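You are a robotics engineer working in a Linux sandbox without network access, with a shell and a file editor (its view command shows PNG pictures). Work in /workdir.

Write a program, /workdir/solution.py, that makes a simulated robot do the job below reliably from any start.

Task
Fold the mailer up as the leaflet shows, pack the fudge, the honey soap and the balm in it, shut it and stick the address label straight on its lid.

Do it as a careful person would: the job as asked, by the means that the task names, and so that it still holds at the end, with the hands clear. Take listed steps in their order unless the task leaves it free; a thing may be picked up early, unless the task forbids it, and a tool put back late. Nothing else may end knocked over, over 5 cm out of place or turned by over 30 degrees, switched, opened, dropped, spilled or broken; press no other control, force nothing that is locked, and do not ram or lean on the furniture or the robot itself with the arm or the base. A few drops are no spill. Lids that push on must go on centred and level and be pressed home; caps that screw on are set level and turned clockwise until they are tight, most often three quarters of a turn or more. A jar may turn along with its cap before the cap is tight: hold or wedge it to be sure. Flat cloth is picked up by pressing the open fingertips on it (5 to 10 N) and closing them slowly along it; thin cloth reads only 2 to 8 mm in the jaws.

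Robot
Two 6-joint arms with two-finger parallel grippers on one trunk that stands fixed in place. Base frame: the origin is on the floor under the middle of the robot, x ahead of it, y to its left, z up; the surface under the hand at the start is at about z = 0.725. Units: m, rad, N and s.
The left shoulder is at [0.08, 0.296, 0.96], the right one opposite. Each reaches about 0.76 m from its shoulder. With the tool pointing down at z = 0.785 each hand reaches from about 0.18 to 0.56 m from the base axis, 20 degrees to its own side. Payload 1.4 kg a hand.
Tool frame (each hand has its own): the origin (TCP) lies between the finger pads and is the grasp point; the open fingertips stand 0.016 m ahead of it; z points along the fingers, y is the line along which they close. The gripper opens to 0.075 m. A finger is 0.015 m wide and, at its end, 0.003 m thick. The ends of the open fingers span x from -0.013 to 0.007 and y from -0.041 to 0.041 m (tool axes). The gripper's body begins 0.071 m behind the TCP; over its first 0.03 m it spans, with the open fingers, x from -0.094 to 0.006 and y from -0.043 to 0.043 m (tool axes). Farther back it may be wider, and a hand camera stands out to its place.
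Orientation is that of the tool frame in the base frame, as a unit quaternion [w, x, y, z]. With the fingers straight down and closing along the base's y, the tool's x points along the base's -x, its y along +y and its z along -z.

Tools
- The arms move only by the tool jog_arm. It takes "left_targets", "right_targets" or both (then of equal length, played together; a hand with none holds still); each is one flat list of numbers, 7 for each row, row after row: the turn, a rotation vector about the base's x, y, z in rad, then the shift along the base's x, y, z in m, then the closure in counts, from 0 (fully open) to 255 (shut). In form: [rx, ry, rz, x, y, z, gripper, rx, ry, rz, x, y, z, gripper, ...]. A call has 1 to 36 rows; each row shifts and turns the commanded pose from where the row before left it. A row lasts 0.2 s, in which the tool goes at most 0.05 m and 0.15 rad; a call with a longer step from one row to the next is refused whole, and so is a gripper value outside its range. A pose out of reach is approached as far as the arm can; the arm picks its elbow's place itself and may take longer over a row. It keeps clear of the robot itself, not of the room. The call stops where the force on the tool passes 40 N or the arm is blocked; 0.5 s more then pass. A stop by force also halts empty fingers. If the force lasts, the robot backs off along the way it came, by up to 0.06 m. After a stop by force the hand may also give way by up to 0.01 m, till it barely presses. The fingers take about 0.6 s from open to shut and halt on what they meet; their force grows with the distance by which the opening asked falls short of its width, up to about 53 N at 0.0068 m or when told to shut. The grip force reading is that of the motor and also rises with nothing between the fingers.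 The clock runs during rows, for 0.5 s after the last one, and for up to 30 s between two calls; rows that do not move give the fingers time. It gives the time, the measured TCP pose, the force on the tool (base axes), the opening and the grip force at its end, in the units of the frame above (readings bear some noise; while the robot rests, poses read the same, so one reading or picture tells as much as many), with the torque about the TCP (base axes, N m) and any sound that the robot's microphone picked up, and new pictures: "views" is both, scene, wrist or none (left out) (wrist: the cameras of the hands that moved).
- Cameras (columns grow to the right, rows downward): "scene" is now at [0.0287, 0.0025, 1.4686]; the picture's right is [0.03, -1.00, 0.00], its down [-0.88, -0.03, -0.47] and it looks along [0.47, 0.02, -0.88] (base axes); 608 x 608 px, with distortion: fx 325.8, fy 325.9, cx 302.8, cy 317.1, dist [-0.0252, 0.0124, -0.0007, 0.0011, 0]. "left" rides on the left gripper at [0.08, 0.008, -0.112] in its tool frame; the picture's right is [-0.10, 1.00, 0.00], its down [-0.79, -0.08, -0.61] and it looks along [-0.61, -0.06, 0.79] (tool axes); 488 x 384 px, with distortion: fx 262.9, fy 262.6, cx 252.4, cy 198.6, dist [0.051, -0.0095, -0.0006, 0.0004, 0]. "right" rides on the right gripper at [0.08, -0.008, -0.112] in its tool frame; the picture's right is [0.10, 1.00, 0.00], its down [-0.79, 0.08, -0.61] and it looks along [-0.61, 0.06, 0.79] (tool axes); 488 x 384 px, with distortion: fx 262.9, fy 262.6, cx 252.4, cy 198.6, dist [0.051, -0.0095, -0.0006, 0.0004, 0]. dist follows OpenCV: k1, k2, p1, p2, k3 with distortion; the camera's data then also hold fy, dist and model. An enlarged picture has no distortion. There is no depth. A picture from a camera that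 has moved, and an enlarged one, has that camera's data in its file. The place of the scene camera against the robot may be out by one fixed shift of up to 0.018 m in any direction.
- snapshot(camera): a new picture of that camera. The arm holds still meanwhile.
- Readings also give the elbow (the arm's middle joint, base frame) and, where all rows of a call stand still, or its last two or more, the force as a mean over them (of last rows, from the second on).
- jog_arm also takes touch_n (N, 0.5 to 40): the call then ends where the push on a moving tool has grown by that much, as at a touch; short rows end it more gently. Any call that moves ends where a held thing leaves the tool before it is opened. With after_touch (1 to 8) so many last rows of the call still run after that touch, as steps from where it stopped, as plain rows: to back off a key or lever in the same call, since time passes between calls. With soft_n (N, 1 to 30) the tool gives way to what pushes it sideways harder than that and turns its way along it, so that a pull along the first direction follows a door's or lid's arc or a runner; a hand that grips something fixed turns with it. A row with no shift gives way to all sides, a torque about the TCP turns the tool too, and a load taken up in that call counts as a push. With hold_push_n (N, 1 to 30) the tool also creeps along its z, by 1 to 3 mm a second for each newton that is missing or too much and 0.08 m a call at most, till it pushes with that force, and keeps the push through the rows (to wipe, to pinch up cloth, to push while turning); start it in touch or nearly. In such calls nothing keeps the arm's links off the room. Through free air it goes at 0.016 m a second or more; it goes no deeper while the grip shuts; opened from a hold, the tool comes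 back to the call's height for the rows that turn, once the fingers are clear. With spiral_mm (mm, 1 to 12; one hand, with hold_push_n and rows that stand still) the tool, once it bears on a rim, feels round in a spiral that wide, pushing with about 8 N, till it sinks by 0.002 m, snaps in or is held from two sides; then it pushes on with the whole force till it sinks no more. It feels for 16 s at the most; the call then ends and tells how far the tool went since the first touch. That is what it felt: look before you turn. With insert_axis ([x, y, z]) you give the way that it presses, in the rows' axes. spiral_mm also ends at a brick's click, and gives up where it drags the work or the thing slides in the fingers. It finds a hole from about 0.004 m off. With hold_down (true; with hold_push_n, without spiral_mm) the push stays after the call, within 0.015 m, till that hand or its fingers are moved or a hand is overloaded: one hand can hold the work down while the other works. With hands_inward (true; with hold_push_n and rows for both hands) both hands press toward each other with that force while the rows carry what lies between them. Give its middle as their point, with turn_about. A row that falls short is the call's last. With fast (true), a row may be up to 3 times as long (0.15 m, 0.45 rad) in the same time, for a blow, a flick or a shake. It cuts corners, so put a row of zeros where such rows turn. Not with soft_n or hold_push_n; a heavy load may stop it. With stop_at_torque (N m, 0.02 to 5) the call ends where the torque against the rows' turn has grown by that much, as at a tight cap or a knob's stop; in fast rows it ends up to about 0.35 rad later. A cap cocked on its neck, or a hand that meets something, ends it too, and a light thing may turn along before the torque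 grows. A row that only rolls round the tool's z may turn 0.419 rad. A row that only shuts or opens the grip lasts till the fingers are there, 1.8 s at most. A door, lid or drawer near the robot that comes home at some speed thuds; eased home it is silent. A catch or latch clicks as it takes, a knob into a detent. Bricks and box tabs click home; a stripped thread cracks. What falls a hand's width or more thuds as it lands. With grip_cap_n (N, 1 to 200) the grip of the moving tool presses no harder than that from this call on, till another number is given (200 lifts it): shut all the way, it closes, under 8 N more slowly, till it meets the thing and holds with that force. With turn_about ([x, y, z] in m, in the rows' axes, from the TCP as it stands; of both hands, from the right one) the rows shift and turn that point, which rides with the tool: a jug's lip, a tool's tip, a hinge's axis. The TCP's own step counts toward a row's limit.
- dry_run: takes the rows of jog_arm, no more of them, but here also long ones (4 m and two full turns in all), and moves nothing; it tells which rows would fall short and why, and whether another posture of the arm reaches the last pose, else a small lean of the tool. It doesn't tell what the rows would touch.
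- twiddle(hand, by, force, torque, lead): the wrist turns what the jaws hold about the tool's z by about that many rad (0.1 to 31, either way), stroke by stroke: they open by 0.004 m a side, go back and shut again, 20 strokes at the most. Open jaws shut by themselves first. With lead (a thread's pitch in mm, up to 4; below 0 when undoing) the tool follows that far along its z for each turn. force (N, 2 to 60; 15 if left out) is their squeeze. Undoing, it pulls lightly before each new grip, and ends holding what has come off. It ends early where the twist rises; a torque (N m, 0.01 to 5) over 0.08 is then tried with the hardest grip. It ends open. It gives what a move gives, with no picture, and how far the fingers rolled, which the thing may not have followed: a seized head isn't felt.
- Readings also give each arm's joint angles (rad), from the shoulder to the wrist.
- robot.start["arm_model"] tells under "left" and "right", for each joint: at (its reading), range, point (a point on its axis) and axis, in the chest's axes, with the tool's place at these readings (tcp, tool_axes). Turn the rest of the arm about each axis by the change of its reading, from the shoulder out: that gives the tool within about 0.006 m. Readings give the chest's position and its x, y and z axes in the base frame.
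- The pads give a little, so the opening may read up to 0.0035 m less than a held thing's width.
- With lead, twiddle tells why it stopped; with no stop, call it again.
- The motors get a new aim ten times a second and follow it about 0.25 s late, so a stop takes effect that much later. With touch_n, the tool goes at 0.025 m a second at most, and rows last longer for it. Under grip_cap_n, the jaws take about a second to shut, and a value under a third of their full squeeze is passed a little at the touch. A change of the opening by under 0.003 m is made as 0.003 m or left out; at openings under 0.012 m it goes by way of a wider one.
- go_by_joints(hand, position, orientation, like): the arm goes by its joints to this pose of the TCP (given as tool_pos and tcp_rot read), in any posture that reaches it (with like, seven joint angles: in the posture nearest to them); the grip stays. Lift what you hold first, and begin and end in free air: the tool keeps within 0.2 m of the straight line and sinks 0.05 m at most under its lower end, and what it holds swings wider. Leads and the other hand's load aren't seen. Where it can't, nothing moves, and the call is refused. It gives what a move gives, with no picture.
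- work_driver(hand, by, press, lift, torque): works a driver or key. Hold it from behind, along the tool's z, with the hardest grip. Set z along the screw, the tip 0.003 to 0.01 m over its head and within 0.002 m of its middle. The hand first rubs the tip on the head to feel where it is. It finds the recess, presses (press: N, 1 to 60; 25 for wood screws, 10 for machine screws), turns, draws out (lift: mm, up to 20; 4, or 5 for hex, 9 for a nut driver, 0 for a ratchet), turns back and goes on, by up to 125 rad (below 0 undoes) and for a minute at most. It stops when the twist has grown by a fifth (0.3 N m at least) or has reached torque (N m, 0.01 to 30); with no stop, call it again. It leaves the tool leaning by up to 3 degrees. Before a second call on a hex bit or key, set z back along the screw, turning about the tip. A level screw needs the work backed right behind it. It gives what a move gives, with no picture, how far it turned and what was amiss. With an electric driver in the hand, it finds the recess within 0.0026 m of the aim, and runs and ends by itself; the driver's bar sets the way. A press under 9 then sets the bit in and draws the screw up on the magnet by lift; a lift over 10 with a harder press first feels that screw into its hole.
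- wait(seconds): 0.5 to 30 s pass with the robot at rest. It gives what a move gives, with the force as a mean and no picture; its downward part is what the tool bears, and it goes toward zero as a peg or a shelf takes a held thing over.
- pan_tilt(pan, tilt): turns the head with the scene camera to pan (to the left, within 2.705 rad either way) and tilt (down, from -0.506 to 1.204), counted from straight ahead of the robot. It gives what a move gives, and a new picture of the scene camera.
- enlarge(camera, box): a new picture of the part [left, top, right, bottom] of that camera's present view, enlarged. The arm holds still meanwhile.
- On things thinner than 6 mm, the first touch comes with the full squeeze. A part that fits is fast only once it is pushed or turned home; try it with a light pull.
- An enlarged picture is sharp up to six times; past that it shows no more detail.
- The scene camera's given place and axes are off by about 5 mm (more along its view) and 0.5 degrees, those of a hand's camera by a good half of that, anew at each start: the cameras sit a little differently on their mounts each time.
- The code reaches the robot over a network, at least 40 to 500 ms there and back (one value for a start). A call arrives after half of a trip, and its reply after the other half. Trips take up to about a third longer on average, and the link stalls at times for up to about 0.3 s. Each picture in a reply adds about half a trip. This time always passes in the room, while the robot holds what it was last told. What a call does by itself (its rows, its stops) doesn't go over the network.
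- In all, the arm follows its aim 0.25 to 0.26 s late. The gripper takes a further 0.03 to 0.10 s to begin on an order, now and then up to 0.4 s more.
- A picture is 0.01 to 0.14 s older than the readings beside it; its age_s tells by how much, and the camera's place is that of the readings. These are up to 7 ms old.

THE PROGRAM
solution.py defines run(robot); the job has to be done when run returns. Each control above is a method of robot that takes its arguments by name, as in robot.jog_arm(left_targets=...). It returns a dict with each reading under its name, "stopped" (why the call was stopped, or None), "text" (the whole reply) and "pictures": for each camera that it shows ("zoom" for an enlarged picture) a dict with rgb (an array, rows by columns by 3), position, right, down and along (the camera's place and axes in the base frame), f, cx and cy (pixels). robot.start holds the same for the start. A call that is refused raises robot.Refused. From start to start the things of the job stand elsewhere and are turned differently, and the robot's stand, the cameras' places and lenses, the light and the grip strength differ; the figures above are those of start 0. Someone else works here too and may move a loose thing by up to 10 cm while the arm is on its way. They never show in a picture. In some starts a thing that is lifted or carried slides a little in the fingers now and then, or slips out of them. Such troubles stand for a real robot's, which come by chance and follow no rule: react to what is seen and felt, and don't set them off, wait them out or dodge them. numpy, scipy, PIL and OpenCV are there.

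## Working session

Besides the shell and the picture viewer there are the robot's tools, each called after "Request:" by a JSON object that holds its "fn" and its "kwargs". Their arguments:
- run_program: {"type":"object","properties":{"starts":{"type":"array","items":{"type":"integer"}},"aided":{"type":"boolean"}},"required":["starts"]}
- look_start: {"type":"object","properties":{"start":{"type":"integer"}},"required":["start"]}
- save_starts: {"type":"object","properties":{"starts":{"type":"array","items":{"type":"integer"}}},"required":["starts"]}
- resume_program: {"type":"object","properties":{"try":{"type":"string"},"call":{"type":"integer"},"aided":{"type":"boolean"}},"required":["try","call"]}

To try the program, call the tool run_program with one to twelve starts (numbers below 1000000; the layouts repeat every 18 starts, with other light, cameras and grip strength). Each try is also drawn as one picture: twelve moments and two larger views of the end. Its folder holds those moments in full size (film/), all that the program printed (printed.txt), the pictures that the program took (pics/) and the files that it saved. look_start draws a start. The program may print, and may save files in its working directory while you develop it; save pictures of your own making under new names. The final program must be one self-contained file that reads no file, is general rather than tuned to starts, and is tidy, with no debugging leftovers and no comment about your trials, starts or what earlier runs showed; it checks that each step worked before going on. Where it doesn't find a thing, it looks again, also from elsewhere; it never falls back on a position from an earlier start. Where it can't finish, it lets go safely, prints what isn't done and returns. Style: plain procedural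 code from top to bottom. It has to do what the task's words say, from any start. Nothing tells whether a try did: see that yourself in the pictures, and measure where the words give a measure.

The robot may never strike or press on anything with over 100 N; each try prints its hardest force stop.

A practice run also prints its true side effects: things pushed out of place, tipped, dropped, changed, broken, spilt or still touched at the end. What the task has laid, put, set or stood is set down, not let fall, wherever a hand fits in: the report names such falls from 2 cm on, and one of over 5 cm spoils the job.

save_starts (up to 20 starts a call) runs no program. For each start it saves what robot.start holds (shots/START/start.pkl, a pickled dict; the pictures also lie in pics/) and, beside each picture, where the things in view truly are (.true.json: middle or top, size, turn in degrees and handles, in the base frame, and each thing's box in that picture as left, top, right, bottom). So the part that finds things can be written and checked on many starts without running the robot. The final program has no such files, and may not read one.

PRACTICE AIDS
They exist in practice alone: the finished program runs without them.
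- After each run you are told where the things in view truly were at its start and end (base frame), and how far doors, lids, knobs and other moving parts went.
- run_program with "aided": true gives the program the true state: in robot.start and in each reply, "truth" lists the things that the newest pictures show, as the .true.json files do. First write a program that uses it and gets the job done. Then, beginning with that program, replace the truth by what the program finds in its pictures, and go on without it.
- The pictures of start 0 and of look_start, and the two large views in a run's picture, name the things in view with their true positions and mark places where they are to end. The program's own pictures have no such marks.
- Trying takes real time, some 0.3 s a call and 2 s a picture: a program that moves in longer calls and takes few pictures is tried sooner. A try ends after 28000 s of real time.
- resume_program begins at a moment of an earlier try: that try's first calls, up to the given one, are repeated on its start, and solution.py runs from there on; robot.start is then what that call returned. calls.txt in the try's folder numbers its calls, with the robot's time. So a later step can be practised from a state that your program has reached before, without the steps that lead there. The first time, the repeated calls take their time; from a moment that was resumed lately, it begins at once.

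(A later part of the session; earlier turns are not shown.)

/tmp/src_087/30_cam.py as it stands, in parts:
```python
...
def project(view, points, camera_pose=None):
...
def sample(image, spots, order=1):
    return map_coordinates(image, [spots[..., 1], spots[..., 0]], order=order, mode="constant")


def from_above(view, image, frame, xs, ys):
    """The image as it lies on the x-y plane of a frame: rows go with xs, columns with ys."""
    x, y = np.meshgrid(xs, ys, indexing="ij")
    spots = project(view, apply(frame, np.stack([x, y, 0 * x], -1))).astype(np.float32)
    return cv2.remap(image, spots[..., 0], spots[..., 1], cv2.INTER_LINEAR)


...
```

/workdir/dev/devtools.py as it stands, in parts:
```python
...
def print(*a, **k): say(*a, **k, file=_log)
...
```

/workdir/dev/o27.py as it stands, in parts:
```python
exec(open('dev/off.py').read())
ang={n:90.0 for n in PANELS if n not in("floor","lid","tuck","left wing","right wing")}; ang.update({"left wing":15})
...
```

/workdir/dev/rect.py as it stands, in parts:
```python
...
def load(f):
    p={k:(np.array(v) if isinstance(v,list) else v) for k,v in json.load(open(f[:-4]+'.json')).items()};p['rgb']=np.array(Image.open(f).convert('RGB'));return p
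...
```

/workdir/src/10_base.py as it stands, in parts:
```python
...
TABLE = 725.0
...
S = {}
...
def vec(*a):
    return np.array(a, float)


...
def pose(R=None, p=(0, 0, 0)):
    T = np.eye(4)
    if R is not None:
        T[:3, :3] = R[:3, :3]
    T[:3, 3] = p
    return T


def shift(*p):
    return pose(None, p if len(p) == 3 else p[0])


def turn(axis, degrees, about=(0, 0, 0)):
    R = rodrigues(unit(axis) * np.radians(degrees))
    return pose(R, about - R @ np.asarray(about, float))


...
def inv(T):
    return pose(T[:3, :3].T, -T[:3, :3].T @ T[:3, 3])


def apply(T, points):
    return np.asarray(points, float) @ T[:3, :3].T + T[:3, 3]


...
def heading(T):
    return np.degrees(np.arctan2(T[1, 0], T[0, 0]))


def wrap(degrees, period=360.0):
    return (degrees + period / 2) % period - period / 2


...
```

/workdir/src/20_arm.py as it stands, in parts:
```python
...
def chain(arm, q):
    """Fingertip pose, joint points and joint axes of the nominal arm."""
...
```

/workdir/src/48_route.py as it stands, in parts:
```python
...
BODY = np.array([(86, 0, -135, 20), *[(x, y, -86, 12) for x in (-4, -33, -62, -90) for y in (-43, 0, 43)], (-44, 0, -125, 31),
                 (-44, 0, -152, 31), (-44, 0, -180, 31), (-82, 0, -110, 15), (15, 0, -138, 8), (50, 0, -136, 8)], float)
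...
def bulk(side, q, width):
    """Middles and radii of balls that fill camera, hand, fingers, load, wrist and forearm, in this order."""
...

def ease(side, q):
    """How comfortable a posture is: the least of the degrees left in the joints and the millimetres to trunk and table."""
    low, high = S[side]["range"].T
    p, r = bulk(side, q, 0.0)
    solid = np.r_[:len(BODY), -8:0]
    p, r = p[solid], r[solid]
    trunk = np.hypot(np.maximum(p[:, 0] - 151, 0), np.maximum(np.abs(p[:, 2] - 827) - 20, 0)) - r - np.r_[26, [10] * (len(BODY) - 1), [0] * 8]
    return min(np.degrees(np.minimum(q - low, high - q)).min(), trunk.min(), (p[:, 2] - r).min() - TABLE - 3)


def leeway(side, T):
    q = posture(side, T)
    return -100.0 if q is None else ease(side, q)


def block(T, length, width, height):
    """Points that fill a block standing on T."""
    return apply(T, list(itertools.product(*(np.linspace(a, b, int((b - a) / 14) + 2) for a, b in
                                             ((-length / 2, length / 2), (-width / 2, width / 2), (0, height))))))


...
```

```bash
cd /workdir; cat > dev/o28.py <<'E'
exec(open('dev/off.py').read())
out,arms=pickle.load(open('runs/095_start0/probe.pkl','rb'));S.update(arms)
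import collections
print(out[3][2][:600])
why=collections.Counter();rows=[]
for side,qs,t in out:
    m=re.search(r"row (\d+)[^\n]*",t)
    first=int(m[1])-1 if m else 36
    if m: why[re.sub(r"[\d.]+","",m[0])[:70]]+=1
    e=[ease(side,q) for q in qs[:first+1]]
    rows.append((side,qs,first,e,m[0] if m else ''))
print(why)
bad=[r for r in rows if r[2]<36 and min(r[3])>2]
print(len(bad),sum(r[2]<36 for r in rows),'over-cautious',np.round(sorted(min(r[3][:r[2]]or[0]) for r in rows)[:700:25]))
for side,qs,first,e,t in bad[:25]:
    q=qs[first];p,r=bulk(side,q,0);T=chain(S[side],q)[0]
    print(side,round(e[-1]),'tip',T[:3,3].round(),'cam',p[0].round(),'motor',p[15].round(),'wrist',p[-8].round(),np.degrees(q).round(),t[:60])
E
python dev/o28.py
```

```text
every row is in reach
Counter({"row  (row : the arm would meet the robot's body; short by  m and  rad;": 31, "row ,  (row : the arm would meet the robot's body; short by  m and  ra": 24, "row , ,  (row : the arm would meet the robot's body; short by  m and  ": 24, "row , , , ,  (row : the arm would meet the robot's body; short by  m a": 24, "row , , ,  (row : the arm would meet the robot's body; short by  m and": 14, "row , , , , ,  (row : the arm would meet the robot's body; short by  m": 13, "row , , , , , , , , ,  (row : the arm would meet the robot's body; sho": 10, "row , , , , , ,  (row : the arm would meet the robot's body; short by ": 9, "row , , , , , , , ,  (row : the arm would meet the robot's body; short": 9, "row , , , , , , ,  (row : the arm would meet the robot's body; short b": 8, 'row , , , , , , , , , , , , , , ,  (row : the arm would meet the robot': 5, "row , , , , , , , , , , , ,  (row : the arm would meet the robot's bod": 5, "row , , , , , , , , , ,  (row : the arm would meet the robot's body; s":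 5, "row , , , , , , , , , , , , ,  (row : the arm would meet the robot's b": 4, "row , , , , , , , , , , , , , ,  (row : the arm would meet the robot's": 3, "row , , , , , , , , , , ,  (row : the arm would meet the robot's body;": 3, 'row , , , , , , , , , , , , , , , , , , ,  (row : the arm would meet t': 1, 'row , , , , , , , , , , , , , , , , ,  (row : the arm would meet the r': 1, 'row , , , , , , , , , , , , , , , ,  (row : the arm would meet the rob': 1})
70 194 over-cautious [-46. -21. -18. -16. -13.  -9.  -6.  -1.   2.   4.   6.   7.   7.   8.   8.   8.   9.   9.   9.   9.  10.  10.  10.  11.  11.  11.  12.  13.]
left 22 tip [191. 285. 872.] cam [ 219.  224. 1017.] motor [ 153.  342. 1045.] wrist [ 111.  323. 1045.] [-24. -40. 153.  64.  82.  94.] row 35, 36 (row 35: the arm would meet the robot's body; sho
right 37 tip [167. -15. 847.] cam [ 124. -127.  952.] motor [ 260. -118.  969.] wrist [293. -91. 985.] [ 42.  11. 138.  14.  48.  34.] row 35, 36 (row 35: the arm would meet the robot's body; sho
right 14 tip [ 201. -252.  877.] cam [  94. -207.  987.] motor [ 138. -328. 1034.] wrist [ 176. -343. 1054.] [-20. -56. 161.  52.  68.  43.] row 34, 35, 36 (row 34: the arm would meet the robot's body;
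right 2 tip [167. -26. 899.] cam [ 18. -86. 895.] motor [  22.  -18. 1015.] wrist [  13.   26. 1013.] [ 98.  11. 123.  49. 153.  63.] row 36 (row 36: the arm would meet the robot's body; short b
left 14 tip [180. 156. 827.] cam [ 47. 193. 907.] motor [ 138.  166. 1007.] wrist [116. 203. 994.] [ 60. -25. 158.  28. 109.  41.] row 35, 36 (row 35: the arm would meet the robot's body; sho
left 11 tip [197. 258. 831.] cam [ 61. 215. 904.] motor [159. 172. 990.] wrist [131. 206. 997.] [ 53. -11. 152.  45. 127.  50.] row 33, 34, 35, 36 (row 33: the arm would meet the robot's b
right 36 tip [ 245. -354.  932.] cam [ 106. -330. 1008.] motor [ 187. -383. 1105.] wrist [ 219. -406. 1127.] [-33. -35. 139.  51.  70.  -7.] row 22, 23, 24, 25, 26, 27, 28, 29, 30, 31, 32, 33, 34, 35, 
right 14 tip [ 162. -214.  857.] cam [ 182. -368.  898.] motor [ 245. -299.  999.] wrist [ 285. -301.  979.] [ -0.   1. 141.  67.  49. -89.] row 34, 35, 36 (row 34: the arm would meet the robot's body;
left 20 tip [182. -26. 827.] cam [ 92.  27. 948.] motor [139. -93. 994.] wrist [ 129.  -50. 1001.] [ 79.  37.  91.  58. 113.  20.] row 34, 35, 36 (row 34: the arm would meet the robot's body;
left 34 tip [221. 308. 843.] cam [132. 319. 975.] motor [ 254.  370. 1014.] wrist [ 211.  355. 1019.] [-20.  -5. 141.  47.  74.  -3.] row 29, 30, 31, 32, 33, 34, 35, 36 (row 29: the arm would me
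left 46 tip [168.  42. 829.] cam [109. 110. 961.] motor [239.  81. 996.] wrist [211. 116. 993.] [ 51.  10. 129.  33.  72.  33.] row 35, 36 (row 35: the arm would meet the robot's body; sho
left 19 tip [174. 280. 802.] cam [145. 352. 943.] motor [206. 234. 979.] wrist [165. 252. 985.] [ 24. -10. 154.  40.  91. -39.] row 32, 33, 34, 35, 36 (row 32: the arm would meet the robot
left 7 tip [171. 124. 805.] cam [ 74.  64. 917.] motor [198.  54. 974.] wrist [177.  90. 991.] [ 61.  20. 123.  55. 106.  69.] row 35, 36 (row 35: the arm would meet the robot's body; sho
right 37 tip [ 165. -176.  827.] cam [ 139. -248.  967.] motor [ 275. -229.  966.] wrist [ 318. -217.  955.] [ 18.  11. 138.  48.  62.   1.] row 36 (row 36: the arm would meet the robot's body; short b
right 31 tip [ 224. -409.  866.] cam [ 136. -321.  967.] motor [ 223. -387. 1050.] wrist [ 261. -407. 1066.] [-28. -21. 144.  40.  99.  11.] row 27, 28, 29, 30, 31, 32, 33, 34, 35, 36 (row 27: the arm 
right 3 tip [ 203. -186.  776.] cam [ 254. -272.  901.] motor [ 211. -155.  959.] wrist [ 244. -124.  959.] [ 44.   6. 146.  32.  82. -69.] row 36 (row 36: the arm would meet the robot's body; short b
right 22 tip [ 165. -320.  863.] cam [  71. -427.  936.] motor [ 149. -378. 1039.] wrist [ 181. -409. 1035.] [-42. -30. 151.  66.  59. -84.] row 31, 32, 33, 34, 35, 36 (row 31: the arm would meet the r
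right 28 tip [ 212. -300.  888.] cam [  96. -336.  992.] motor [ 192. -276. 1070.] wrist [ 233. -268. 1087.] [ 10. -37. 147.  52.  94. -17.] row 31, 32, 33, 34, 35, 36 (row 31: the arm would meet the r
right 30 tip [ 234. -306.  922.] cam [ 109. -317. 1021.] motor [ 212. -371. 1095.] wrist [ 250. -391. 1107.] [-25. -27. 137.  58.  66.  -7.] row 17, 18, 19, 20, 21, 22, 23, 24, 25, 26, 27, 28, 29, 30, 
right 35 tip [ 229. -236.  898.] cam [ 115. -270. 1006.] motor [ 232. -280. 1078.] wrist [ 275. -276. 1092.] [  6. -26. 140.  51.  77.   6.] row 32, 33, 34, 35, 36 (row 32: the arm would meet the robot
right 19 tip [ 178. -331.  912.] cam [  72. -338. 1033.] motor [ 147. -227. 1063.] wrist [ 180. -196. 1065.] [ 41. -36. 148.  69. 122.  -6.] row 23, 24, 25, 26, 27, 28, 29, 30, 31, 32, 33, 34, 35, 36 (
left 33 tip [191. 426. 946.] cam [  65.  349. 1007.] motor [ 112.  422. 1113.] wrist [  95.  384. 1096.] [-67. -41. 139.  55.  63. -18.] row 21, 22, 23, 24, 25, 26, 27, 28, 29, 30, 31, 32, 33, 34, 
right 11 tip [ 173. -486.  838.] cam [  77. -377.  904.] motor [  66. -485.  989.] wrist [  65. -527. 1005.] [-89. -12. 155.  19.  51.  -8.] row 30, 31, 32, 33, 34, 35, 36 (row 30: the arm would meet t
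left 18 tip [167. 390. 836.] cam [135. 426. 988.] motor [193. 302. 997.] wrist [ 148.  301. 1001.] [ -1. -22. 157.  47. 106. -64.] row 34, 35, 36 (row 34: the arm would meet the robot's body;
right 23 tip [ 171. -200.  902.] cam [  84. -246. 1028.] motor [  58. -111. 1019.] wrist [  55.  -68. 1005.] [ 91.  -4. 140.  65. 129.   3.] row 29, 30, 31, 32, 33, 34, 35, 36 (row 29: the arm would me
```

```bash
cd /workdir; python - <<'E'
s=open('/workdir/src/48_route.py').read()
a=s.index("def ease("); b=s.index("def leeway(")
s=s[:a]+'''def ease(side, q):
    """How comfortable a posture is: the least of the degrees left in the joints and the millimetres to the robot and the table."""
    low, high = S[side]["range"].T
    p, r = bulk(side, q, 0.0)
    _, points, _ = chain(S[side], q)
    margins = r + np.r_[26, [10] * (len(p) - 9), [0] * 8]
    trunk = np.hypot(np.maximum(p[:, 0] - 151, 0), np.maximum(np.abs(p[:, 2] - 827) - 20, 0))
    column = np.vstack([np.linspace(points[0] * (1, 1, 0) + 850 * Z, points[1], 5), np.linspace(points[1], points[2], 8)])
    own = np.linalg.norm(p[:-6, None] - column, axis=2).min(1) - margins[:-6] - OWN
    table = (p[:, 2] - r)[np.r_[:len(BODY), -8:0]].min() - TABLE - 3
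    return min(np.degrees(np.minimum(q - low, high - q)).min(), (trunk - margins).min(), own.min(), table)


'''+s[b:]
open('/workdir/src/48_route.py','w').write(s)
E
cat > dev/o28.py <<'E'
exec(open('dev/off.py').read())
out,arms=pickle.load(open('runs/095_start0/probe.pkl','rb'));S.update(arms)
print(chain(S['left'],S['left']['aim'])[1][:3])
for OWN in (30,40,50):
  rows=[]
  for side,qs,t in out:
    m=re.search(r"row (\d+)[^\n]*",t)
    first=int(m[1])-1 if m else 36
    e=[ease(side,q) for q in qs[max(0,first-3):first+1]]
    rows.append((side,qs,first,e,m[0] if m else ''))
  bad=[r for r in rows if r[2]<36 and min(r[3])>2]
  print(OWN,len(bad),'free but <0:',sum(min(r[3])<0 for r in rows if r[2]==36),'<-10',sum(min(r[3])<-10 for r in rows if r[2]==36))
  if OWN==40:
   for side,qs,first,e,t in bad[:12]:
    q=qs[first];p,r=bulk(side,q,0);T=chain(S[side],q)[0]
    print(side,round(e[-1]),'tip',T[:3,3].round(),'cam',p[0].round(),'motor',p[15].round(),'wrist',p[-8].round(),np.degrees(q).round())
E
python dev/o28.py
```

```text
[[  60.   299.9  919. ]
 [  76.4  311.3  959.9]
 [ 134.9  351.8 1214.1]]
30 7 free but <0: 83 <-10 45
40 5 free but <0: 95 <-10 55
right 2 tip [167. -26. 899.] cam [ 18. -86. 895.] motor [  22.  -18. 1015.] wrist [  13.   26. 1013.] [ 98.  11. 123.  49. 153.  63.]
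left 2 tip [174. 280. 802.] cam [145. 352. 943.] motor [206. 234. 979.] wrist [165. 252. 985.] [ 24. -10. 154.  40.  91. -39.]
right 3 tip [ 203. -186.  776.] cam [ 254. -272.  901.] motor [ 211. -155.  959.] wrist [ 244. -124.  959.] [ 44.   6. 146.  32.  82. -69.]
left 4 tip [195.  45. 790.] cam [113. 122. 904.] motor [192.  34. 975.] wrist [172.  74. 970.] [ 64.  16. 129.  25.  96.  17.]
right 8 tip [220.  13. 790.] cam [285. -37. 927.] motor [205.  67. 966.] wrist [222. 109. 963.] [ 68.  39.  94.  55.  89. -61.]
50 4 free but <0: 107 <-10 68
```

```bash
cd /workdir; sed -i 's/ - margins\[:-6\] - OWN/ - margins[:-6] - 40/' src/48_route.py
python - <<'E'
import pickle,glob,cv2,numpy as np
rows=[]
for f in sorted(glob.glob('runs/094*/survey.pkl'))[:6]:
    o=pickle.load(open(f,'rb'));r=[]
    for k in ('fudge zoom','honey soap zoom','balm zoom','address label zoom','fudge wrist','honey soap wrist','balm wrist','address label wrist'):
        im=o[k]['rgb'][...,::-1] if k in o else np.zeros((10,10,3),np.uint8)
        r.append(cv2.resize(im,(230,230) if 'zoom' in k else (260,230),interpolation=cv2.INTER_AREA))
    rows.append(np.hstack(r))
cv2.imwrite('pics/m.png',np.vstack(rows))
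E
```

```text
(no output)
```

View /workdir/pics/m.png

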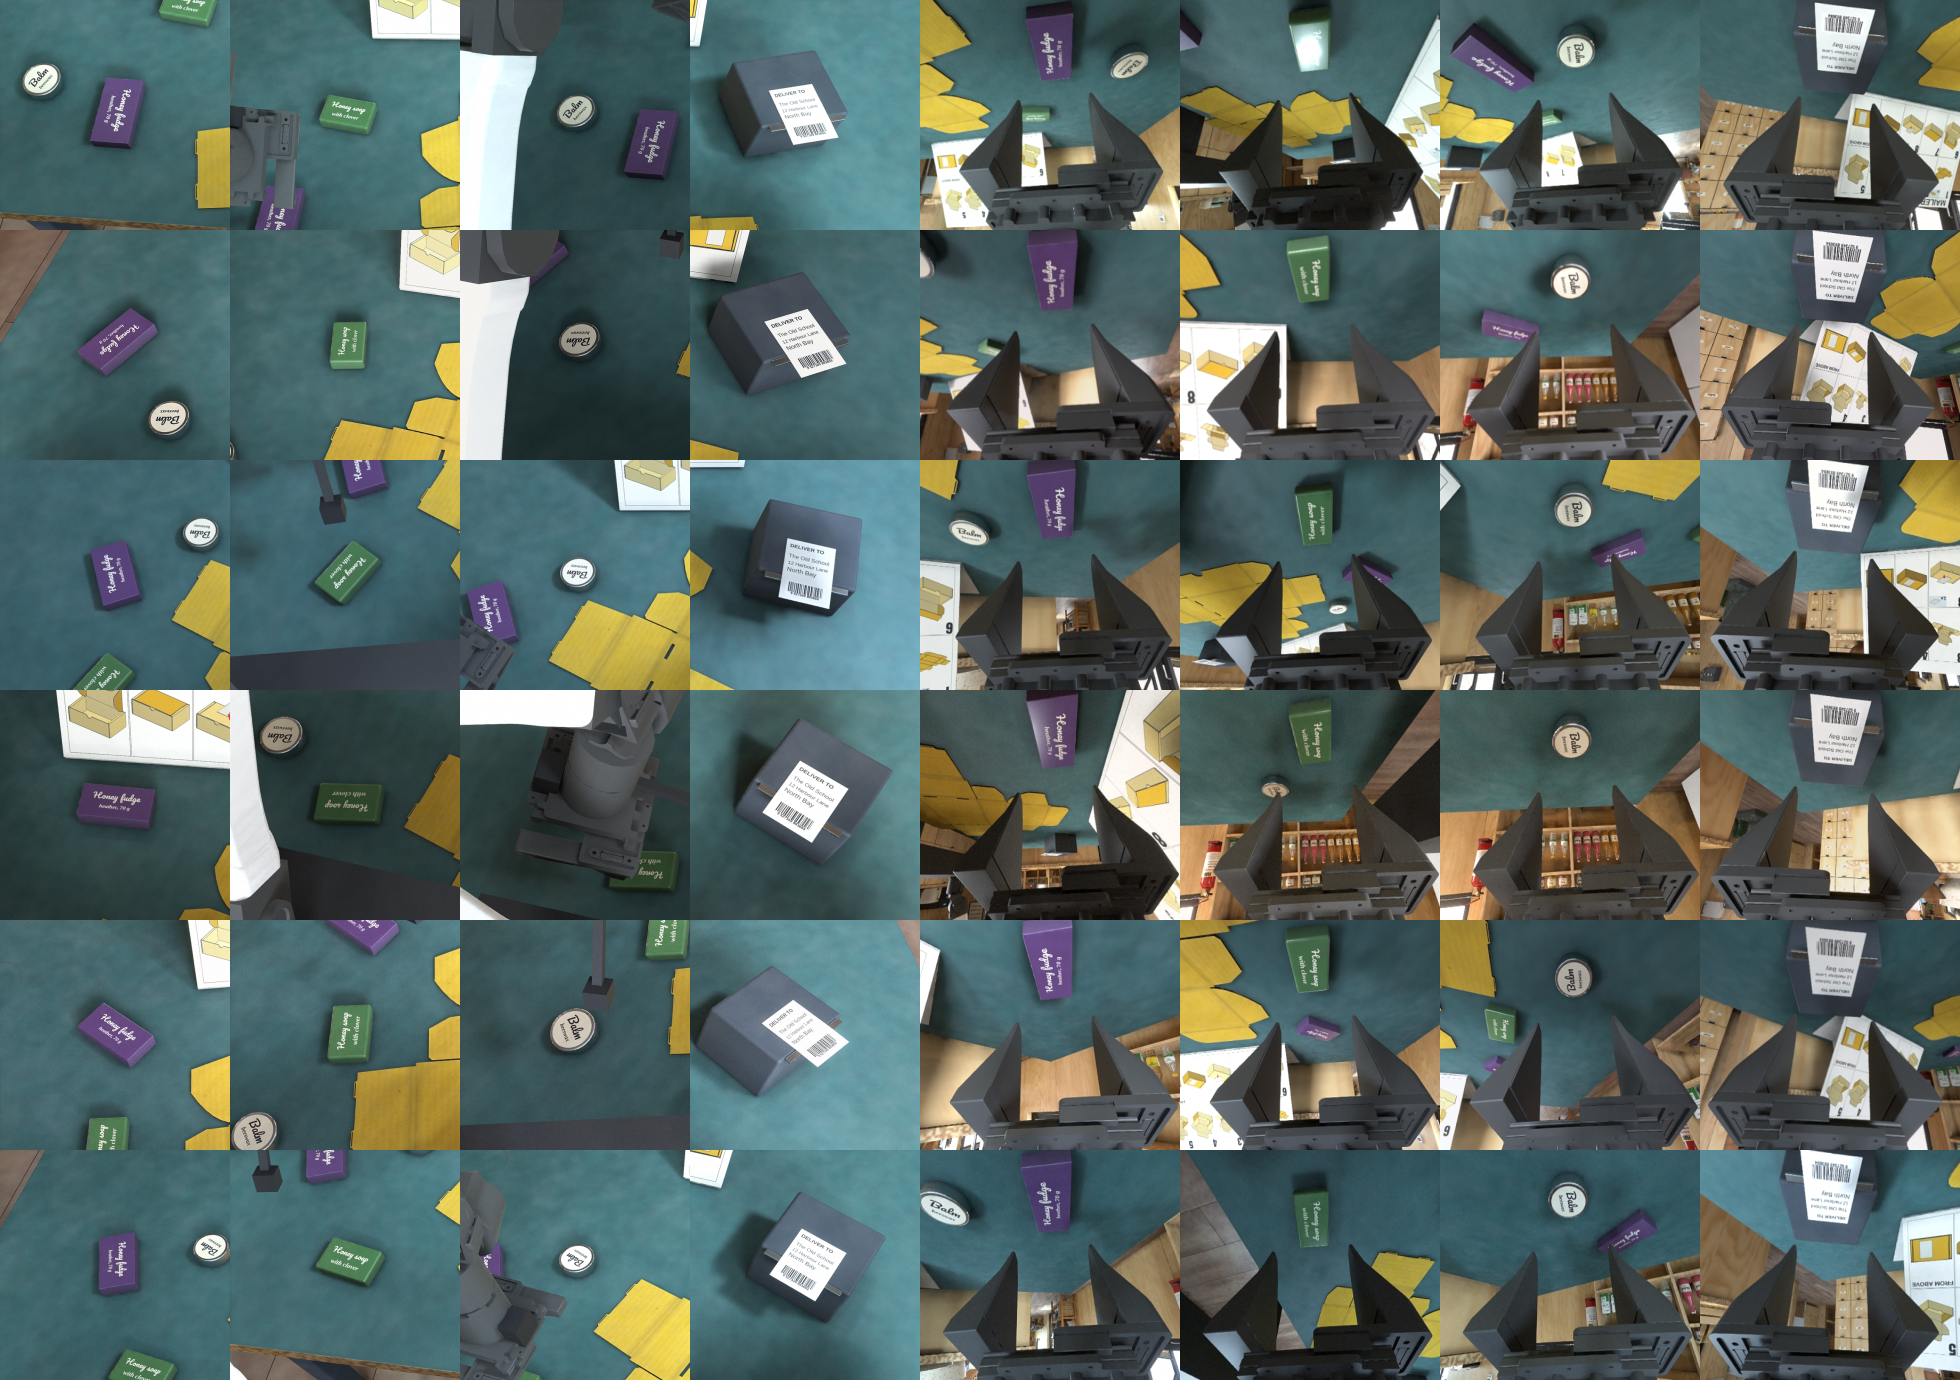

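```bash
cd /workdir; cat > dev/o29.py <<'E'
exec(open('dev/off.py').read())
for f in sorted(glob.glob('runs/094*/survey.pkl')):
    o=pickle.load(open(f,'rb'));line=f[14:16]
    for cam in('zoom','wrist'):
      for n,pts in(('fudge',[(x,y,9) for x in range(-40,41,4) for y in(-20,-18,18,20)]),('honey soap',[(x,y,9) for x in range(-30,31,4) for y in(-18,-17,17,18)]),('balm',[(17*np.cos(a),17*np.sin(a),9) for a in np.arange(0,6.3,.1)]),('balm',[(50*np.cos(a),50*np.sin(a),-9) for a in np.arange(0,6.3,.1)])):
        v=o.get(n+' '+cam)
        if v is None: continue
        sp=project(v,apply(o[n],pts));c=np.stack([sample(v['rgb'][...,k].astype(float),sp) for k in range(3)],1)+4
        line+=' %s%5.2f%6.2f%4d'%(n[0],np.median(np.log(c[:,0]/c[:,1])),np.median(np.log(c[:,2]/c[:,1])),np.median(c[:,1]))
      line+=' |'
    print(line)
o=pickle.load(open('runs/094_start9/survey.pkl','rb'))
ims=[]
for n,z in(('balm',9),('address label',0),('honey soap',9),('fudge',9)):
    xs=np.arange(-110,110,.5)
    v=o[n+' zoom'];im=from_above(v,v['rgb'],o[n]@shift(0,0,z),xs[::-1],xs[::-1])[...,::-1].copy()
    for k in range(0,440,40): im[k+20,::8]=255;im[::8,k+20]=255
    ims.append(im)
cv2.imwrite('pics/m.png',np.hstack(ims))
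print(o['truth']['label feeder'],o['truth']['address label'])
E
python dev/o29.py
```

```text
11 f 0.24  0.48  79 h-0.49 -0.40 141 b-0.04 -0.08 195 b-0.45  0.03  77 | f 0.24  0.48  65 h-0.20 -0.04 193 b-0.04 -0.08 226 b-0.38  0.02  96 |
4/ f 0.33  0.51  69 h-0.43 -0.41 133 b 0.02 -0.09 157 b-0.42  0.03  56 | f 0.35  0.53  61 h-0.39 -0.39 115 b 0.04 -0.06 241 b-0.32  0.02  90 |
5/ f 0.25  0.57  70 h-0.48 -0.34 121 b-0.04  0.00 254 b-0.44  0.08 117 | f 0.28  0.52  65 h-0.38 -0.31 108 b 0.00 -0.08 207 b-0.38  0.03 101 |
6/ f 0.32  0.48  59 h-0.36 -0.45  71 b-0.03  0.03  56 b-0.03  0.02  58 | f 0.24  0.35  79 h-0.30 -0.46  95 b 0.10 -0.15 183 b-0.28 -0.04  75 |
7/ f 0.32  0.54  76 h-0.39 -0.39 130 b 0.04 -0.08 203 b-0.34  0.05  88 | f 0.31  0.55  79 h-0.42 -0.35 109 b 0.02 -0.05 170 b-0.37  0.07  73 |
8/ f 0.27  0.52  71 h-0.46 -0.38 131 b 0.00  0.00 258 b-0.44  0.05 126 | f 0.22  0.57  61 h-0.47 -0.27  95 b-0.07 -0.01 215 b-0.47  0.08  84 |
9/ f 0.31  0.53  70 h-0.41 -0.37 102 b 0.01 -0.06 198 b-0.40  0.06  84 | f 0.23  0.54  77 h-0.39 -0.21 106 b-0.04 -0.04 209 b-0.45  0.08  94 |
{'name': 'label feeder', 'centre': [0.423, -0.212, 0.762], 'size': [0.12, 0.118, 0.075], 'yaw': -124.0, 'tilt': 0, 'foot_top_z': [0.725, 0.8]} {'name': 'address label', 'centre': [0.39, -0.19, 0.8], 'size': [0.06, 0.085, 0.0], 'yaw': -124.0, 'tilt': 0, 'foot_top_z': [0.799, 0.801]}
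```

View /workdir/pics/m.png

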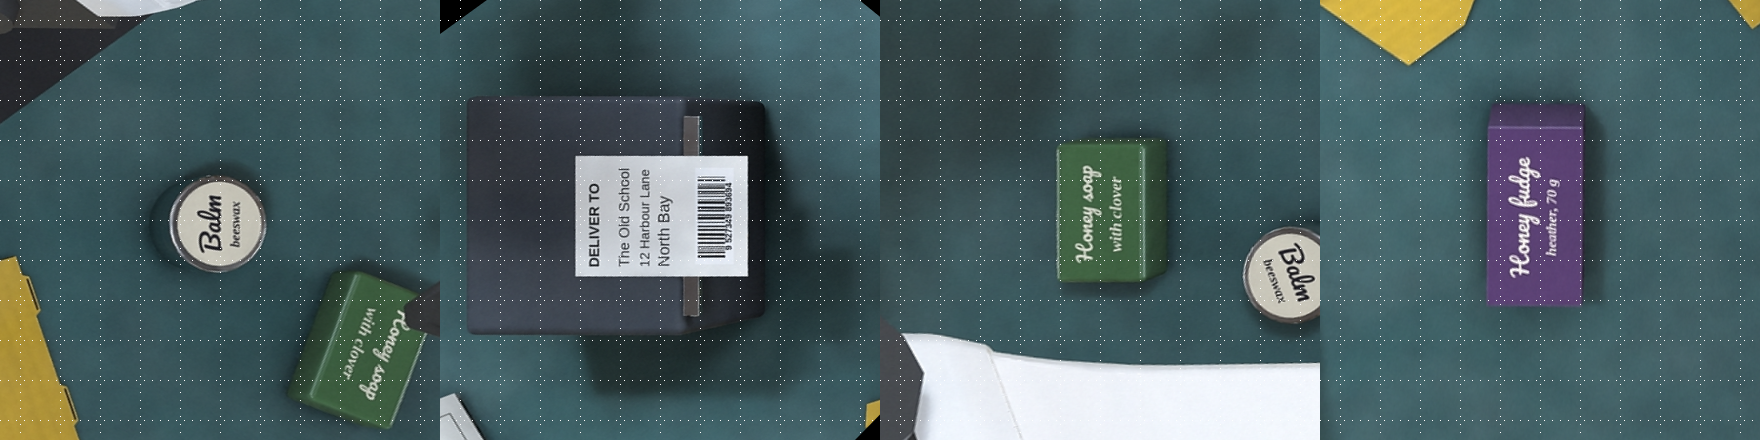

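```bash
cd /workdir; cat > src/46_things.py <<'E'


# ---------------------------------------------------------------- finding the other things

THINGS = {  # colour, length, width, height of the top face, thickness of what has that colour
    "fudge": ("purple", 90, 48, 18, 18), "soap": ("green", 69, 44, 18, 18), "balm": ("white", 40, 40, 18, 0), "label": ("white", 85, 60, 75, 0)}
GRID = np.arange(100, 901, 2.0), np.arange(-700, 701, 2.0)


def colour(view, name):
    """How much (0 to 1) each pixel has this colour."""
    r, g, b = np.log(cv2.GaussianBlur(view["rgb"], (0, 0), 0.7) + 4).transpose(2, 0, 1)
    red, blue = r - g, b - g
    level = {"purple": (np.minimum(red + 0.1, blue) - 0.1) / 0.2, "green": (np.minimum(-red, -blue) - 0.08) / 0.17,
             "teal": (np.minimum(-red - 0.15, blue + 0.2)) / 0.1,
             "white": np.minimum((r - np.median(r) - 0.6) / 0.5, (0.38 - np.maximum(np.abs(red), np.abs(blue))) / 0.15)}[name]
    return np.clip(level, 0, 1)


def shape_of(name):
    _, length, width, top, thick = THINGS[name]
    around = np.radians(np.arange(0, 360, 15))
    outline = np.c_[np.cos(around), np.sin(around)] if length == width else np.array([(1, 1), (1, -1), (-1, -1), (-1, 1)])
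    return np.array([(*p, w) for p in outline * (length / 2, width / 2) for w in (top, top - thick)])


def contrast(view, image, points, band):
    """How much more of the colour lies just inside the outline of these points than just outside it."""
    hull = cv2.convexHull(project(view, points).astype(np.float32))[:, 0]
    sides = np.roll(hull, -1, 0) - hull
    lengths = np.linalg.norm(sides, axis=1) + 1e-6
    spots = (hull + sides * np.linspace(0.08, 0.92, 9)[:, None, None, None]
             + (sides[:, ::-1] * (1, -1) / lengths[:, None]) * band * vec(-1, -0.4, 0.4, 1)[:, None, None])
    return vec(0.5, 0.5, -0.5, -0.5) @ sample(image, spots).mean(0) @ lengths / lengths.sum()


def fit_thing(view, image, name, T):
    """Shifts and turns a thing from T till its outline matches; gives the quality of the match and the pose."""
    shape = shape_of(name)
    scale = np.linalg.norm(np.diff(project(view, apply(T, [(0, 0, 18), (0, 1, 18)])), axis=0))
    for step in (8, 4, 2, 1, 0.4):
        def rated(T):
            return contrast(view, image, apply(T, shape), max(1.5, 1.5 * step * scale, 1.5 * scale)), T

        tries = [shift(s * step * axis) for s in (1, -1) for axis in (X, Y)] + [turn(Z, s * 1.5 * step) for s in (1, -1)]
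        best = max((rated(T @ turn(Z, a)) for a in range(0, 180 if step == 8 else 1, 15)), key=lambda found: found[0])
        while (better := max((rated(best[1] @ D) for D in tries), key=lambda found: found[0]))[0] > best[0] + 1e-4:
            best = better
        T = best[1]
    return best


def spot_thing(view, name, ground=0.0):
    """The best match for a thing anywhere in a picture, standing this high above the table; None where there is none."""
    tint, length, width, top, _ = THINGS[name]
    image = colour(view, tint)
    r = np.hypot(*np.meshgrid(*[np.arange(-70, 71, 2.0)] * 2))
    inner, outer = r < width / 2, np.abs(r - np.hypot(length, width * (length != width)) / 2 - 11) < 5
    flat = from_above(view, image, shift(0, 0, TABLE + ground + top), *GRID)
    score = cv2.filter2D(flat, -1, (inner / inner.sum() - outer / outer.sum()).astype(np.float32))
    found = []
    while len(found) < 3 and score.max() > 0.3:
        i, j = np.unravel_index(score.argmax(), score.shape)
        found.append(fit_thing(view, image, name, shift(GRID[0][i], GRID[1][j], TABLE + ground)))
        cv2.circle(score, (int(j), int(i)), 25, 0, -1)
    quality, T = max(found, key=lambda found: found[0], default=(0, None))
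    if DEBUG: print(name, [round(float(f[0]), 2) for f in found], end=" ")  #D
    return T if quality > 0.5 else None


def outlines(view, image):
    """Convex outlines on the table of the patches that have a colour, the largest first."""
    flat = from_above(view, image, shift(0, 0, TABLE), *GRID)
    flat = cv2.morphologyEx((flat > 0.5).astype(np.uint8), cv2.MORPH_OPEN, np.ones((5, 5), np.uint8))
    patches = sorted(cv2.findContours(flat, cv2.RETR_EXTERNAL, cv2.CHAIN_APPROX_SIMPLE)[0], key=cv2.contourArea, reverse=True)
    return [np.c_[GRID[0][p[:, 0, 1]], GRID[1][p[:, 0, 0]]].astype(np.float32) for p in patches if cv2.contourArea(p) > 1500]


def survey_table(view):
    """Notes the part of the table that is in sight and the leaflet that stands on it."""
    S["table"] = cv2.convexHull(np.vstack(outlines(view, colour(view, "teal"))))
    for patch in outlines(view, colour(view, "white")):
        if abs(patch[:, 1].mean()) < 400 and patch[:, 0].mean() > 550:
            hull = cv2.approxPolyDP(cv2.convexHull(patch), 6, True)[:, 0]
            a, b = max(zip(hull, np.roll(hull, -1, 0)), key=lambda e: abs(e[0][1] - e[1][1]) - 1.5 * (e[0][0] + e[1][0]))
            foot = shift(*(a + b) / 2, TABLE) @ turn(Z, wrap(np.degrees(np.arctan2(*(b - a)[::-1])) - 90, 180))
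            S["things"]["leaflet"] = block(foot @ turn(Y, 12), 0, np.linalg.norm(b - a), 280)
            return
E
cat > dev/o30.py <<'E'
exec(open('dev/off.py').read());DEBUG=1
import time
ims=[]
for f in sorted(glob.glob('runs/%s*/survey.pkl'%sys.argv[1])):
    o=pickle.load(open(f,'rb'));print(f[14:16])
    for v in o.values():
        if isinstance(v,dict) and 'rgb' in v: v['rgb']=v['rgb'].astype(np.float32)
    for n,k in(('fudge','fudge'),('soap','honey soap'),('balm','balm'),('label','address label')):
        P=o[k]@turn(Z,90*(n=='label'))
        for cam in('overview',k+' zoom',k+' wrist'):
            if cam not in o: continue
            T=spot_thing(o[cam],n)
            print('None' if T is None else '%s %.1f'%((inv(P)@T)[:2,3],wrap(heading(T)-heading(P),180)*(n!='balm')),end=' | ')
        print()
    S['things']={};survey_table(o['overview']);v=o['overview']
    im=from_above(v,v['rgb'],shift(0,0,TABLE),*GRID).astype(np.uint8)[...,::-1].copy()
    px=lambda p:np.c_[(p[:,1]+700)/2,(p[:,0]-100)/2].astype(np.int32)
    cv2.polylines(im,[px(S['table'][:,0])],True,(0,0,255),2)
    for p in px(S['things'].get('leaflet',np.zeros((0,3)))): cv2.circle(im,tuple(map(int,p)),1,(255,0,0))
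    ims.append(cv2.resize(im[::-1,::-1],(480,275),interpolation=cv2.INTER_AREA))
ims+=[0*ims[0]]*(-len(ims)%4)
cv2.imwrite('pics/m.png',np.vstack([np.hstack(ims[i:i+4]) for i in range(0,len(ims),4)]))
E
time python dev/o30.py 094
```

```text
11
fudge [0.36, 0.36] None | fudge [0.46, 0.46] None | fudge [0.76, 0.67] [-6.2 -2.9] 0.1 | 
soap [0.73] [-2.  2.] -1.6 | soap [0.6] [ 0.8 -0. ] -0.1 | soap [0.51] [-0.3  2.2] 0.8 | 
balm [0.14] None | balm [0.51, 0.22, 0.23] [-1.8 -0.5] 0.0 | balm [0.42, 0.29, 0.11] None | 
label [0.33, 0.12, 0.16] None | label [0.81] [0.5 0.5] -0.6 | label [0.74, 0.16, 0.31] [ 3.8 -1.5] 0.0 | 
4/
fudge [0.53, 0.53] [-2.3 -0.5] -1.8 | fudge [0.61, 0.61] [-1.5 -0. ] -1.5 | fudge [0.79, 0.67] [-6.9 -1.9] -0.9 | 
soap [0.76] [2.5 0.6] 0.5 | soap [0.71] [ 0.3 -1.2] 0.5 | soap [0.83] [5.6 0.8] 0.2 | 
balm [0.14, 0.23, 0.23] None | balm [0.53, 0.22, 0.26] [ 0. -1.] 0.0 | balm [0.4, 0.24] None | 
label [0.46, 0.16, 0.24] None | label [0.98, 0.22] [-0.5  0.3] -0.1 | label [0.79, 0.25, 0.15] [ 2.5 -0. ] 0.5 | 
5/
fudge [0.39, 0.39] None | fudge [0.47, 0.46] None | fudge [0.69, 0.58] [5.6 2.7] 0.2 | 
soap [0.51] [ 0.3 -0.2] -0.0 | soap [0.62] [0.4 1.9] -0.6 | soap [0.66] [-0.8 -3.6] -0.6 | 
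balm [] None | balm [0.57, 0.24, 0.22] [-0.6  0.8] -0.0 | balm [0.44, 0.36, 0.33] None | 
label [] None | label [0.18] None | label [0.1, 0.12, 0.1] None | 
6/
fudge [0.52, 0.52] [-3.  -0.2] 2.4 | fudge [0.62, 0.62] [-1.1 -1.5] 0.6 | fudge [0.19, 0.41] None | 
soap [0.82] [ 1.6 -0. ] 1.6 | soap [0.84] [0.1 1.7] 0.4 | soap [0.64] [3.8 1.7] 0.4 | 
balm [0.31, 0.23, 0.27] None | balm [0.12, 0.23, 0.26] None | balm [0.38, 0.08] None | 
label [0.63, 0.22, 0.27] [2.2 4.1] 0.5 | label [0.89] [1.2 2.8] 0.5 | label [0.72, 0.06, 0.18] [3.1 1.1] 1.1 | 
7/
fudge [0.52, 0.52] [ 0.5 -0.9] -2.1 | fudge [0.56, 0.56] [ 1.7 -1.9] -0.6 | fudge [0.7, 0.32] [-4.8  0.1] 0.0 | 
soap [0.68] [1.2 0.9] 0.5 | soap [0.6] [-0.8 -0.5] 0.5 | soap [0.69] [ 1.8 -0.1] -0.4 | 
balm [0.21, 0.22, 0.23] None | balm [0.46] None | balm [0.48, 0.32, 0.26] None | 
label [0.48, 0.16, 0.07] None | label [0.58] [ 2.4 -0.7] -0.1 | label [0.57, 0.24, 0.29] [ 7.4 -2.6] 1.1 | 
8/
fudge [0.4, 0.41] None | fudge [0.46, 0.45] None | fudge [0.69, 0.24] [-11.   -0.4] -1.0 | 
soap [0.68] [-1.8  3.7] -2.1 | soap [0.69] [-0.2  2.5] -0.9 | soap [0.62] [-3.   1.4] 0.0 | 
balm [] None | balm [0.57] [-1.  -2.8] -0.0 | balm [0.44] None | 
label [0.05, 0.24, 0.12] None | label [0.94, 0.11] [-0.7 -1.5] -0.1 | label [0.66, 0.21, 0.27] [ 4.  -4.4] 0.5 | 
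9/
fudge [0.53, 0.53] [2.2 1.2] -2.4 | fudge [0.67, 0.67] [1.8 2.1] -0.6 | fudge [0.55, 0.46] [-6.6  2. ] 0.0 | 
soap [0.56] [1.8 2.5] -0.5 | soap [0.57] [2.7 2.2] 0.4 | soap [0.63] [5.6 5.2] 0.1 | 
balm [] None | balm [0.52, 0.17, 0.28] [-3.3  0.3] -0.0 | balm [0.41] None | 
label [] None | label [0.94, 0.14] [-1.1 -1.6] -0.1 | label [0.12, 0.25, 0.27] None | 
real	0m8.482s
user	0m5.547s
sys	0m0.976s
```

View /workdir/pics/m.png

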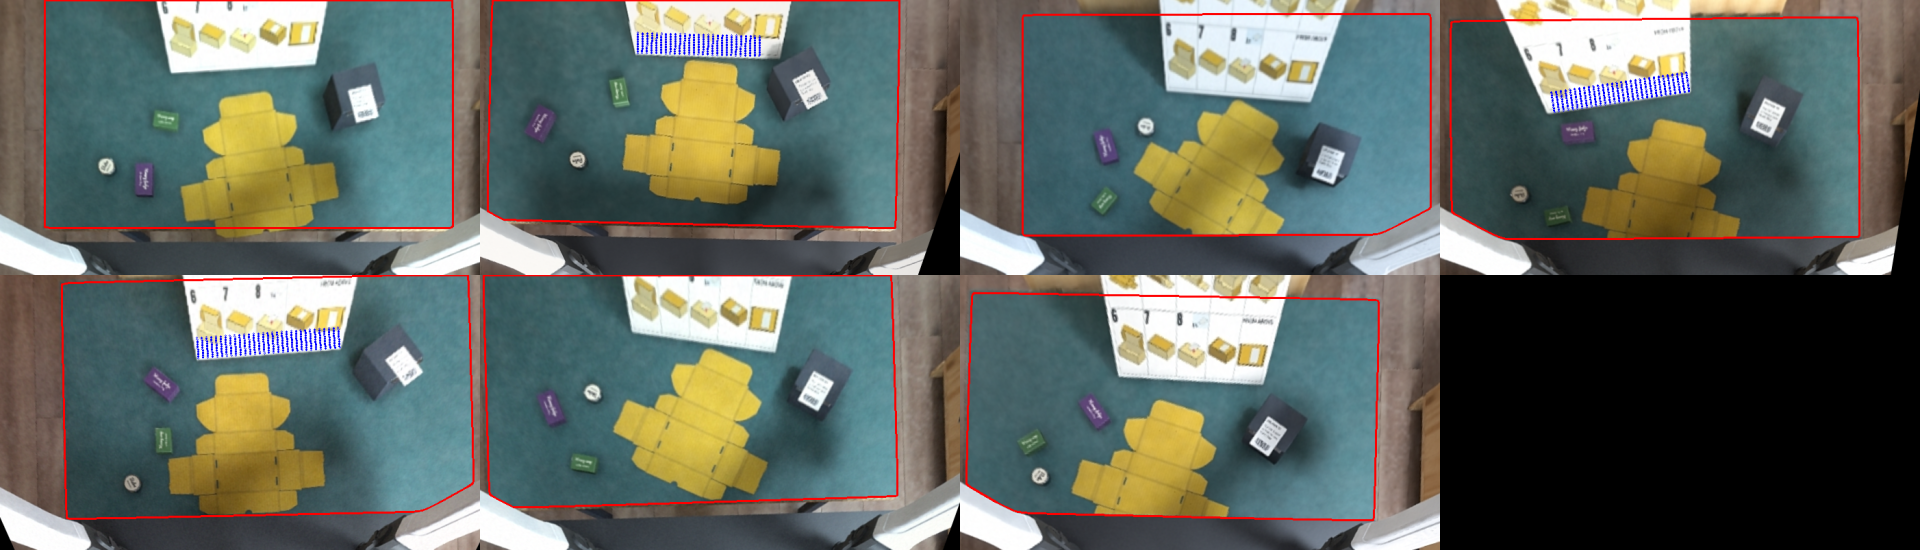

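```bash
cd /workdir; nproc; python - <<'E'
s=open('src/46_things.py').read()
a=s.index("def colour(");b=s.index("def shape_of(")
s=s[:a]+'''def colour(view, name):
    """How much (0 to 1) each pixel has this colour. White is judged against the table's brightness."""
    r, g, b = np.log(cv2.GaussianBlur(view["rgb"], (0, 0), 0.6) + 4).transpose(2, 0, 1)
    red, blue = r - g, b - g
    teal = np.minimum(-red - 0.15, blue + 0.2) / 0.1
    dim = np.median(r[teal > 0.5]) if np.mean(teal > 0.5) > 0.02 else np.percentile(r, 20)
    return np.clip({"purple": (np.minimum(red + 0.15, blue) - 0.1) / 0.12, "green": (np.minimum(-red, -blue) - 0.08) / 0.15, "teal": teal,
                    "white": np.minimum((r - dim - 0.45) / 0.45, (0.38 - np.maximum(np.abs(red), np.abs(blue))) / 0.15)}[name], 0, 1)


'''+s[b:]
open('src/46_things.py','w').write(s)
E
python dev/o30.py 094 | grep -v "^soap"
python - <<'E'
exec(open('dev/off.py').read())
rows=[]
for f in sorted(glob.glob('runs/094*/survey.pkl')):
    o=pickle.load(open(f,'rb'));r=[]
    for k in('overview','balm zoom','balm wrist'):
        v=o[k];v['rgb']=v['rgb'].astype(np.float32)
        c=project(v,o['balm'][:3,3]).astype(int);h=int(np.linalg.norm(project(v,o['balm'][:3,3]+(0,45,0))-c))
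        e=colour(v,'white');cut=lambda im:cv2.resize(im[max(0,c[1]-h):c[1]+h,max(0,c[0]-h):c[0]+h],(130,130))
        r+=[cut(v['rgb'])[...,::-1],np.dstack([cut(e)*255]*3)]
    rows.append(np.vstack(r))
cv2.imwrite('pics/m2.png',np.hstack(rows))
E
```

```text
2
11
fudge [0.55, 0.55] [-3.6 -2.4] 2.5 | fudge [0.65, 0.64] [-1.  0.] 1.0 | fudge [0.93, 0.87] [-6.  -2.9] 0.1 | 
balm [0.73, 0.29, 0.4] [-0.3  0.8] 0.0 | balm [0.35, 0.21, 0.24] None | balm [0.41, 0.38, 0.32] None | 
label [0.71, 0.49, 0.47] [1.6 1.2] -0.6 | label [0.9, 0.09] [0.5 0.5] -0.6 | label [0.61, 0.16, 0.32] [ 3.4 -1.4] 0.0 | 
4/
fudge [0.82, 0.82] [-2.  -2.3] -0.0 | fudge [0.83, 0.84] [-1.8  0.2] -0.9 | fudge [0.69, 0.53] [-6.7 -1.9] -2.1 | 
balm [0.79, 0.3, 0.29] [ 0.  -2.5] -0.0 | balm [0.46, 0.23, 0.23] None | balm [0.35, 0.33, 0.23] None | 
label [0.76, 0.43, 0.48] [0.  0.2] -0.1 | label [0.95, 0.26, 0.93] [-0.5  0.3] -0.1 | label [0.68, 0.25, 0.33] [2.3 0. ] 0.5 | 
5/
fudge [0.59, 0.59] [6.1 1.3] 0.5 | fudge [0.68, 0.67] [ 0.5 -0.3] 0.5 | fudge [0.82, 0.73] [5.2 2.7] -0.4 | 
balm [0.65, 0.37, 0.37] [0.6 0.2] 0.0 | balm [0.46, 0.24, 0.24] None | balm [0.4, 0.47, 0.36] None | 
label [0.83, 0.38, 0.34] [1.1 0.6] -0.4 | label [0.79] [0.4 0.5] -0.1 | label [0.74, 0.12, 0.4] [ 1.1 -0.3] -0.1 | 
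6/
fudge [0.83, 0.83] [-3.   0.5] 0.6 | fudge [0.88, 0.43] [-1.3 -1.2] 0.6 | fudge [0.37, 0.43] None | 
balm [0.74, 0.27, 0.35] [1.3 1.9] -0.0 | balm [0.23, 0.23, 0.17] None | balm [0.36, 0.18] None | 
label [0.59, 0.43, 0.38] [1.5 4. ] 0.5 | label [0.8] [1.8 2.9] 0.5 | label [0.7, 0.06, 0.32] [2.7 1. ] 0.5 | 
7/
fudge [0.79, 0.79] [-0.8 -0.6] 0.6 | fudge [0.81, 0.82] [ 1.5 -1.5] 0.0 | fudge [0.78, 0.29] [-4.6 -0. ] 0.6 | 
balm [0.74, 0.27, 0.39] [ 0.2 -0.4] 0.0 | balm [0.35] None | balm [0.42, 0.36, 0.3] None | 
label [0.63, 0.42, 0.3] [ 4.1 -1.2] 1.4 | label [0.95] [ 2.4 -0.7] -0.1 | label [0.48, 0.27, 0.24] None | 
8/
fudge [0.63, 0.63] [-5.1  1.2] 2.6 | fudge [0.68, 0.66, 0.68] [-1.9  2.7] 0.5 | fudge [0.83, 0.32, 0.93] [-10.7  -0.8] -0.4 | 
balm [0.63, 0.25, 0.27] [ 1.1 -1.6] -0.0 | balm [0.47] None | balm [0.43, 0.32] None | 
label [0.76, 0.53, 0.39] [0.  0.2] -0.1 | label [0.89, 0.12, 0.91] [-0.8 -1.3] -0.1 | label [0.65, 0.4, 0.28] [ 3.6 -4.4] 0.5 | 
9/
fudge [0.76, 0.76] [-1.7  1.1] -0.9 | fudge [0.86, 0.85] [0.4 2.1] -0.6 | fudge [0.9, 0.85] [-6.4  1.8] 0.0 | 
balm [0.81, 0.36, 0.38] [-2.  -1.6] 0.0 | balm [0.47, 0.17, 0.28] None | balm [0.35, 0.21] None | 
label [0.9, 0.35, 0.39] [-1.1  0.1] -0.1 | label [0.91, 0.12] [-1.1 -1.6] -0.1 | label [0.63, 0.34, 0.5] [ 2.1 -2.1] -0.4 | [ WARN:0@0.466] global loadsave.cpp:1063 imwrite_ Unsupported depth image for selected encoder is fallbacked to CV_8U.
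```

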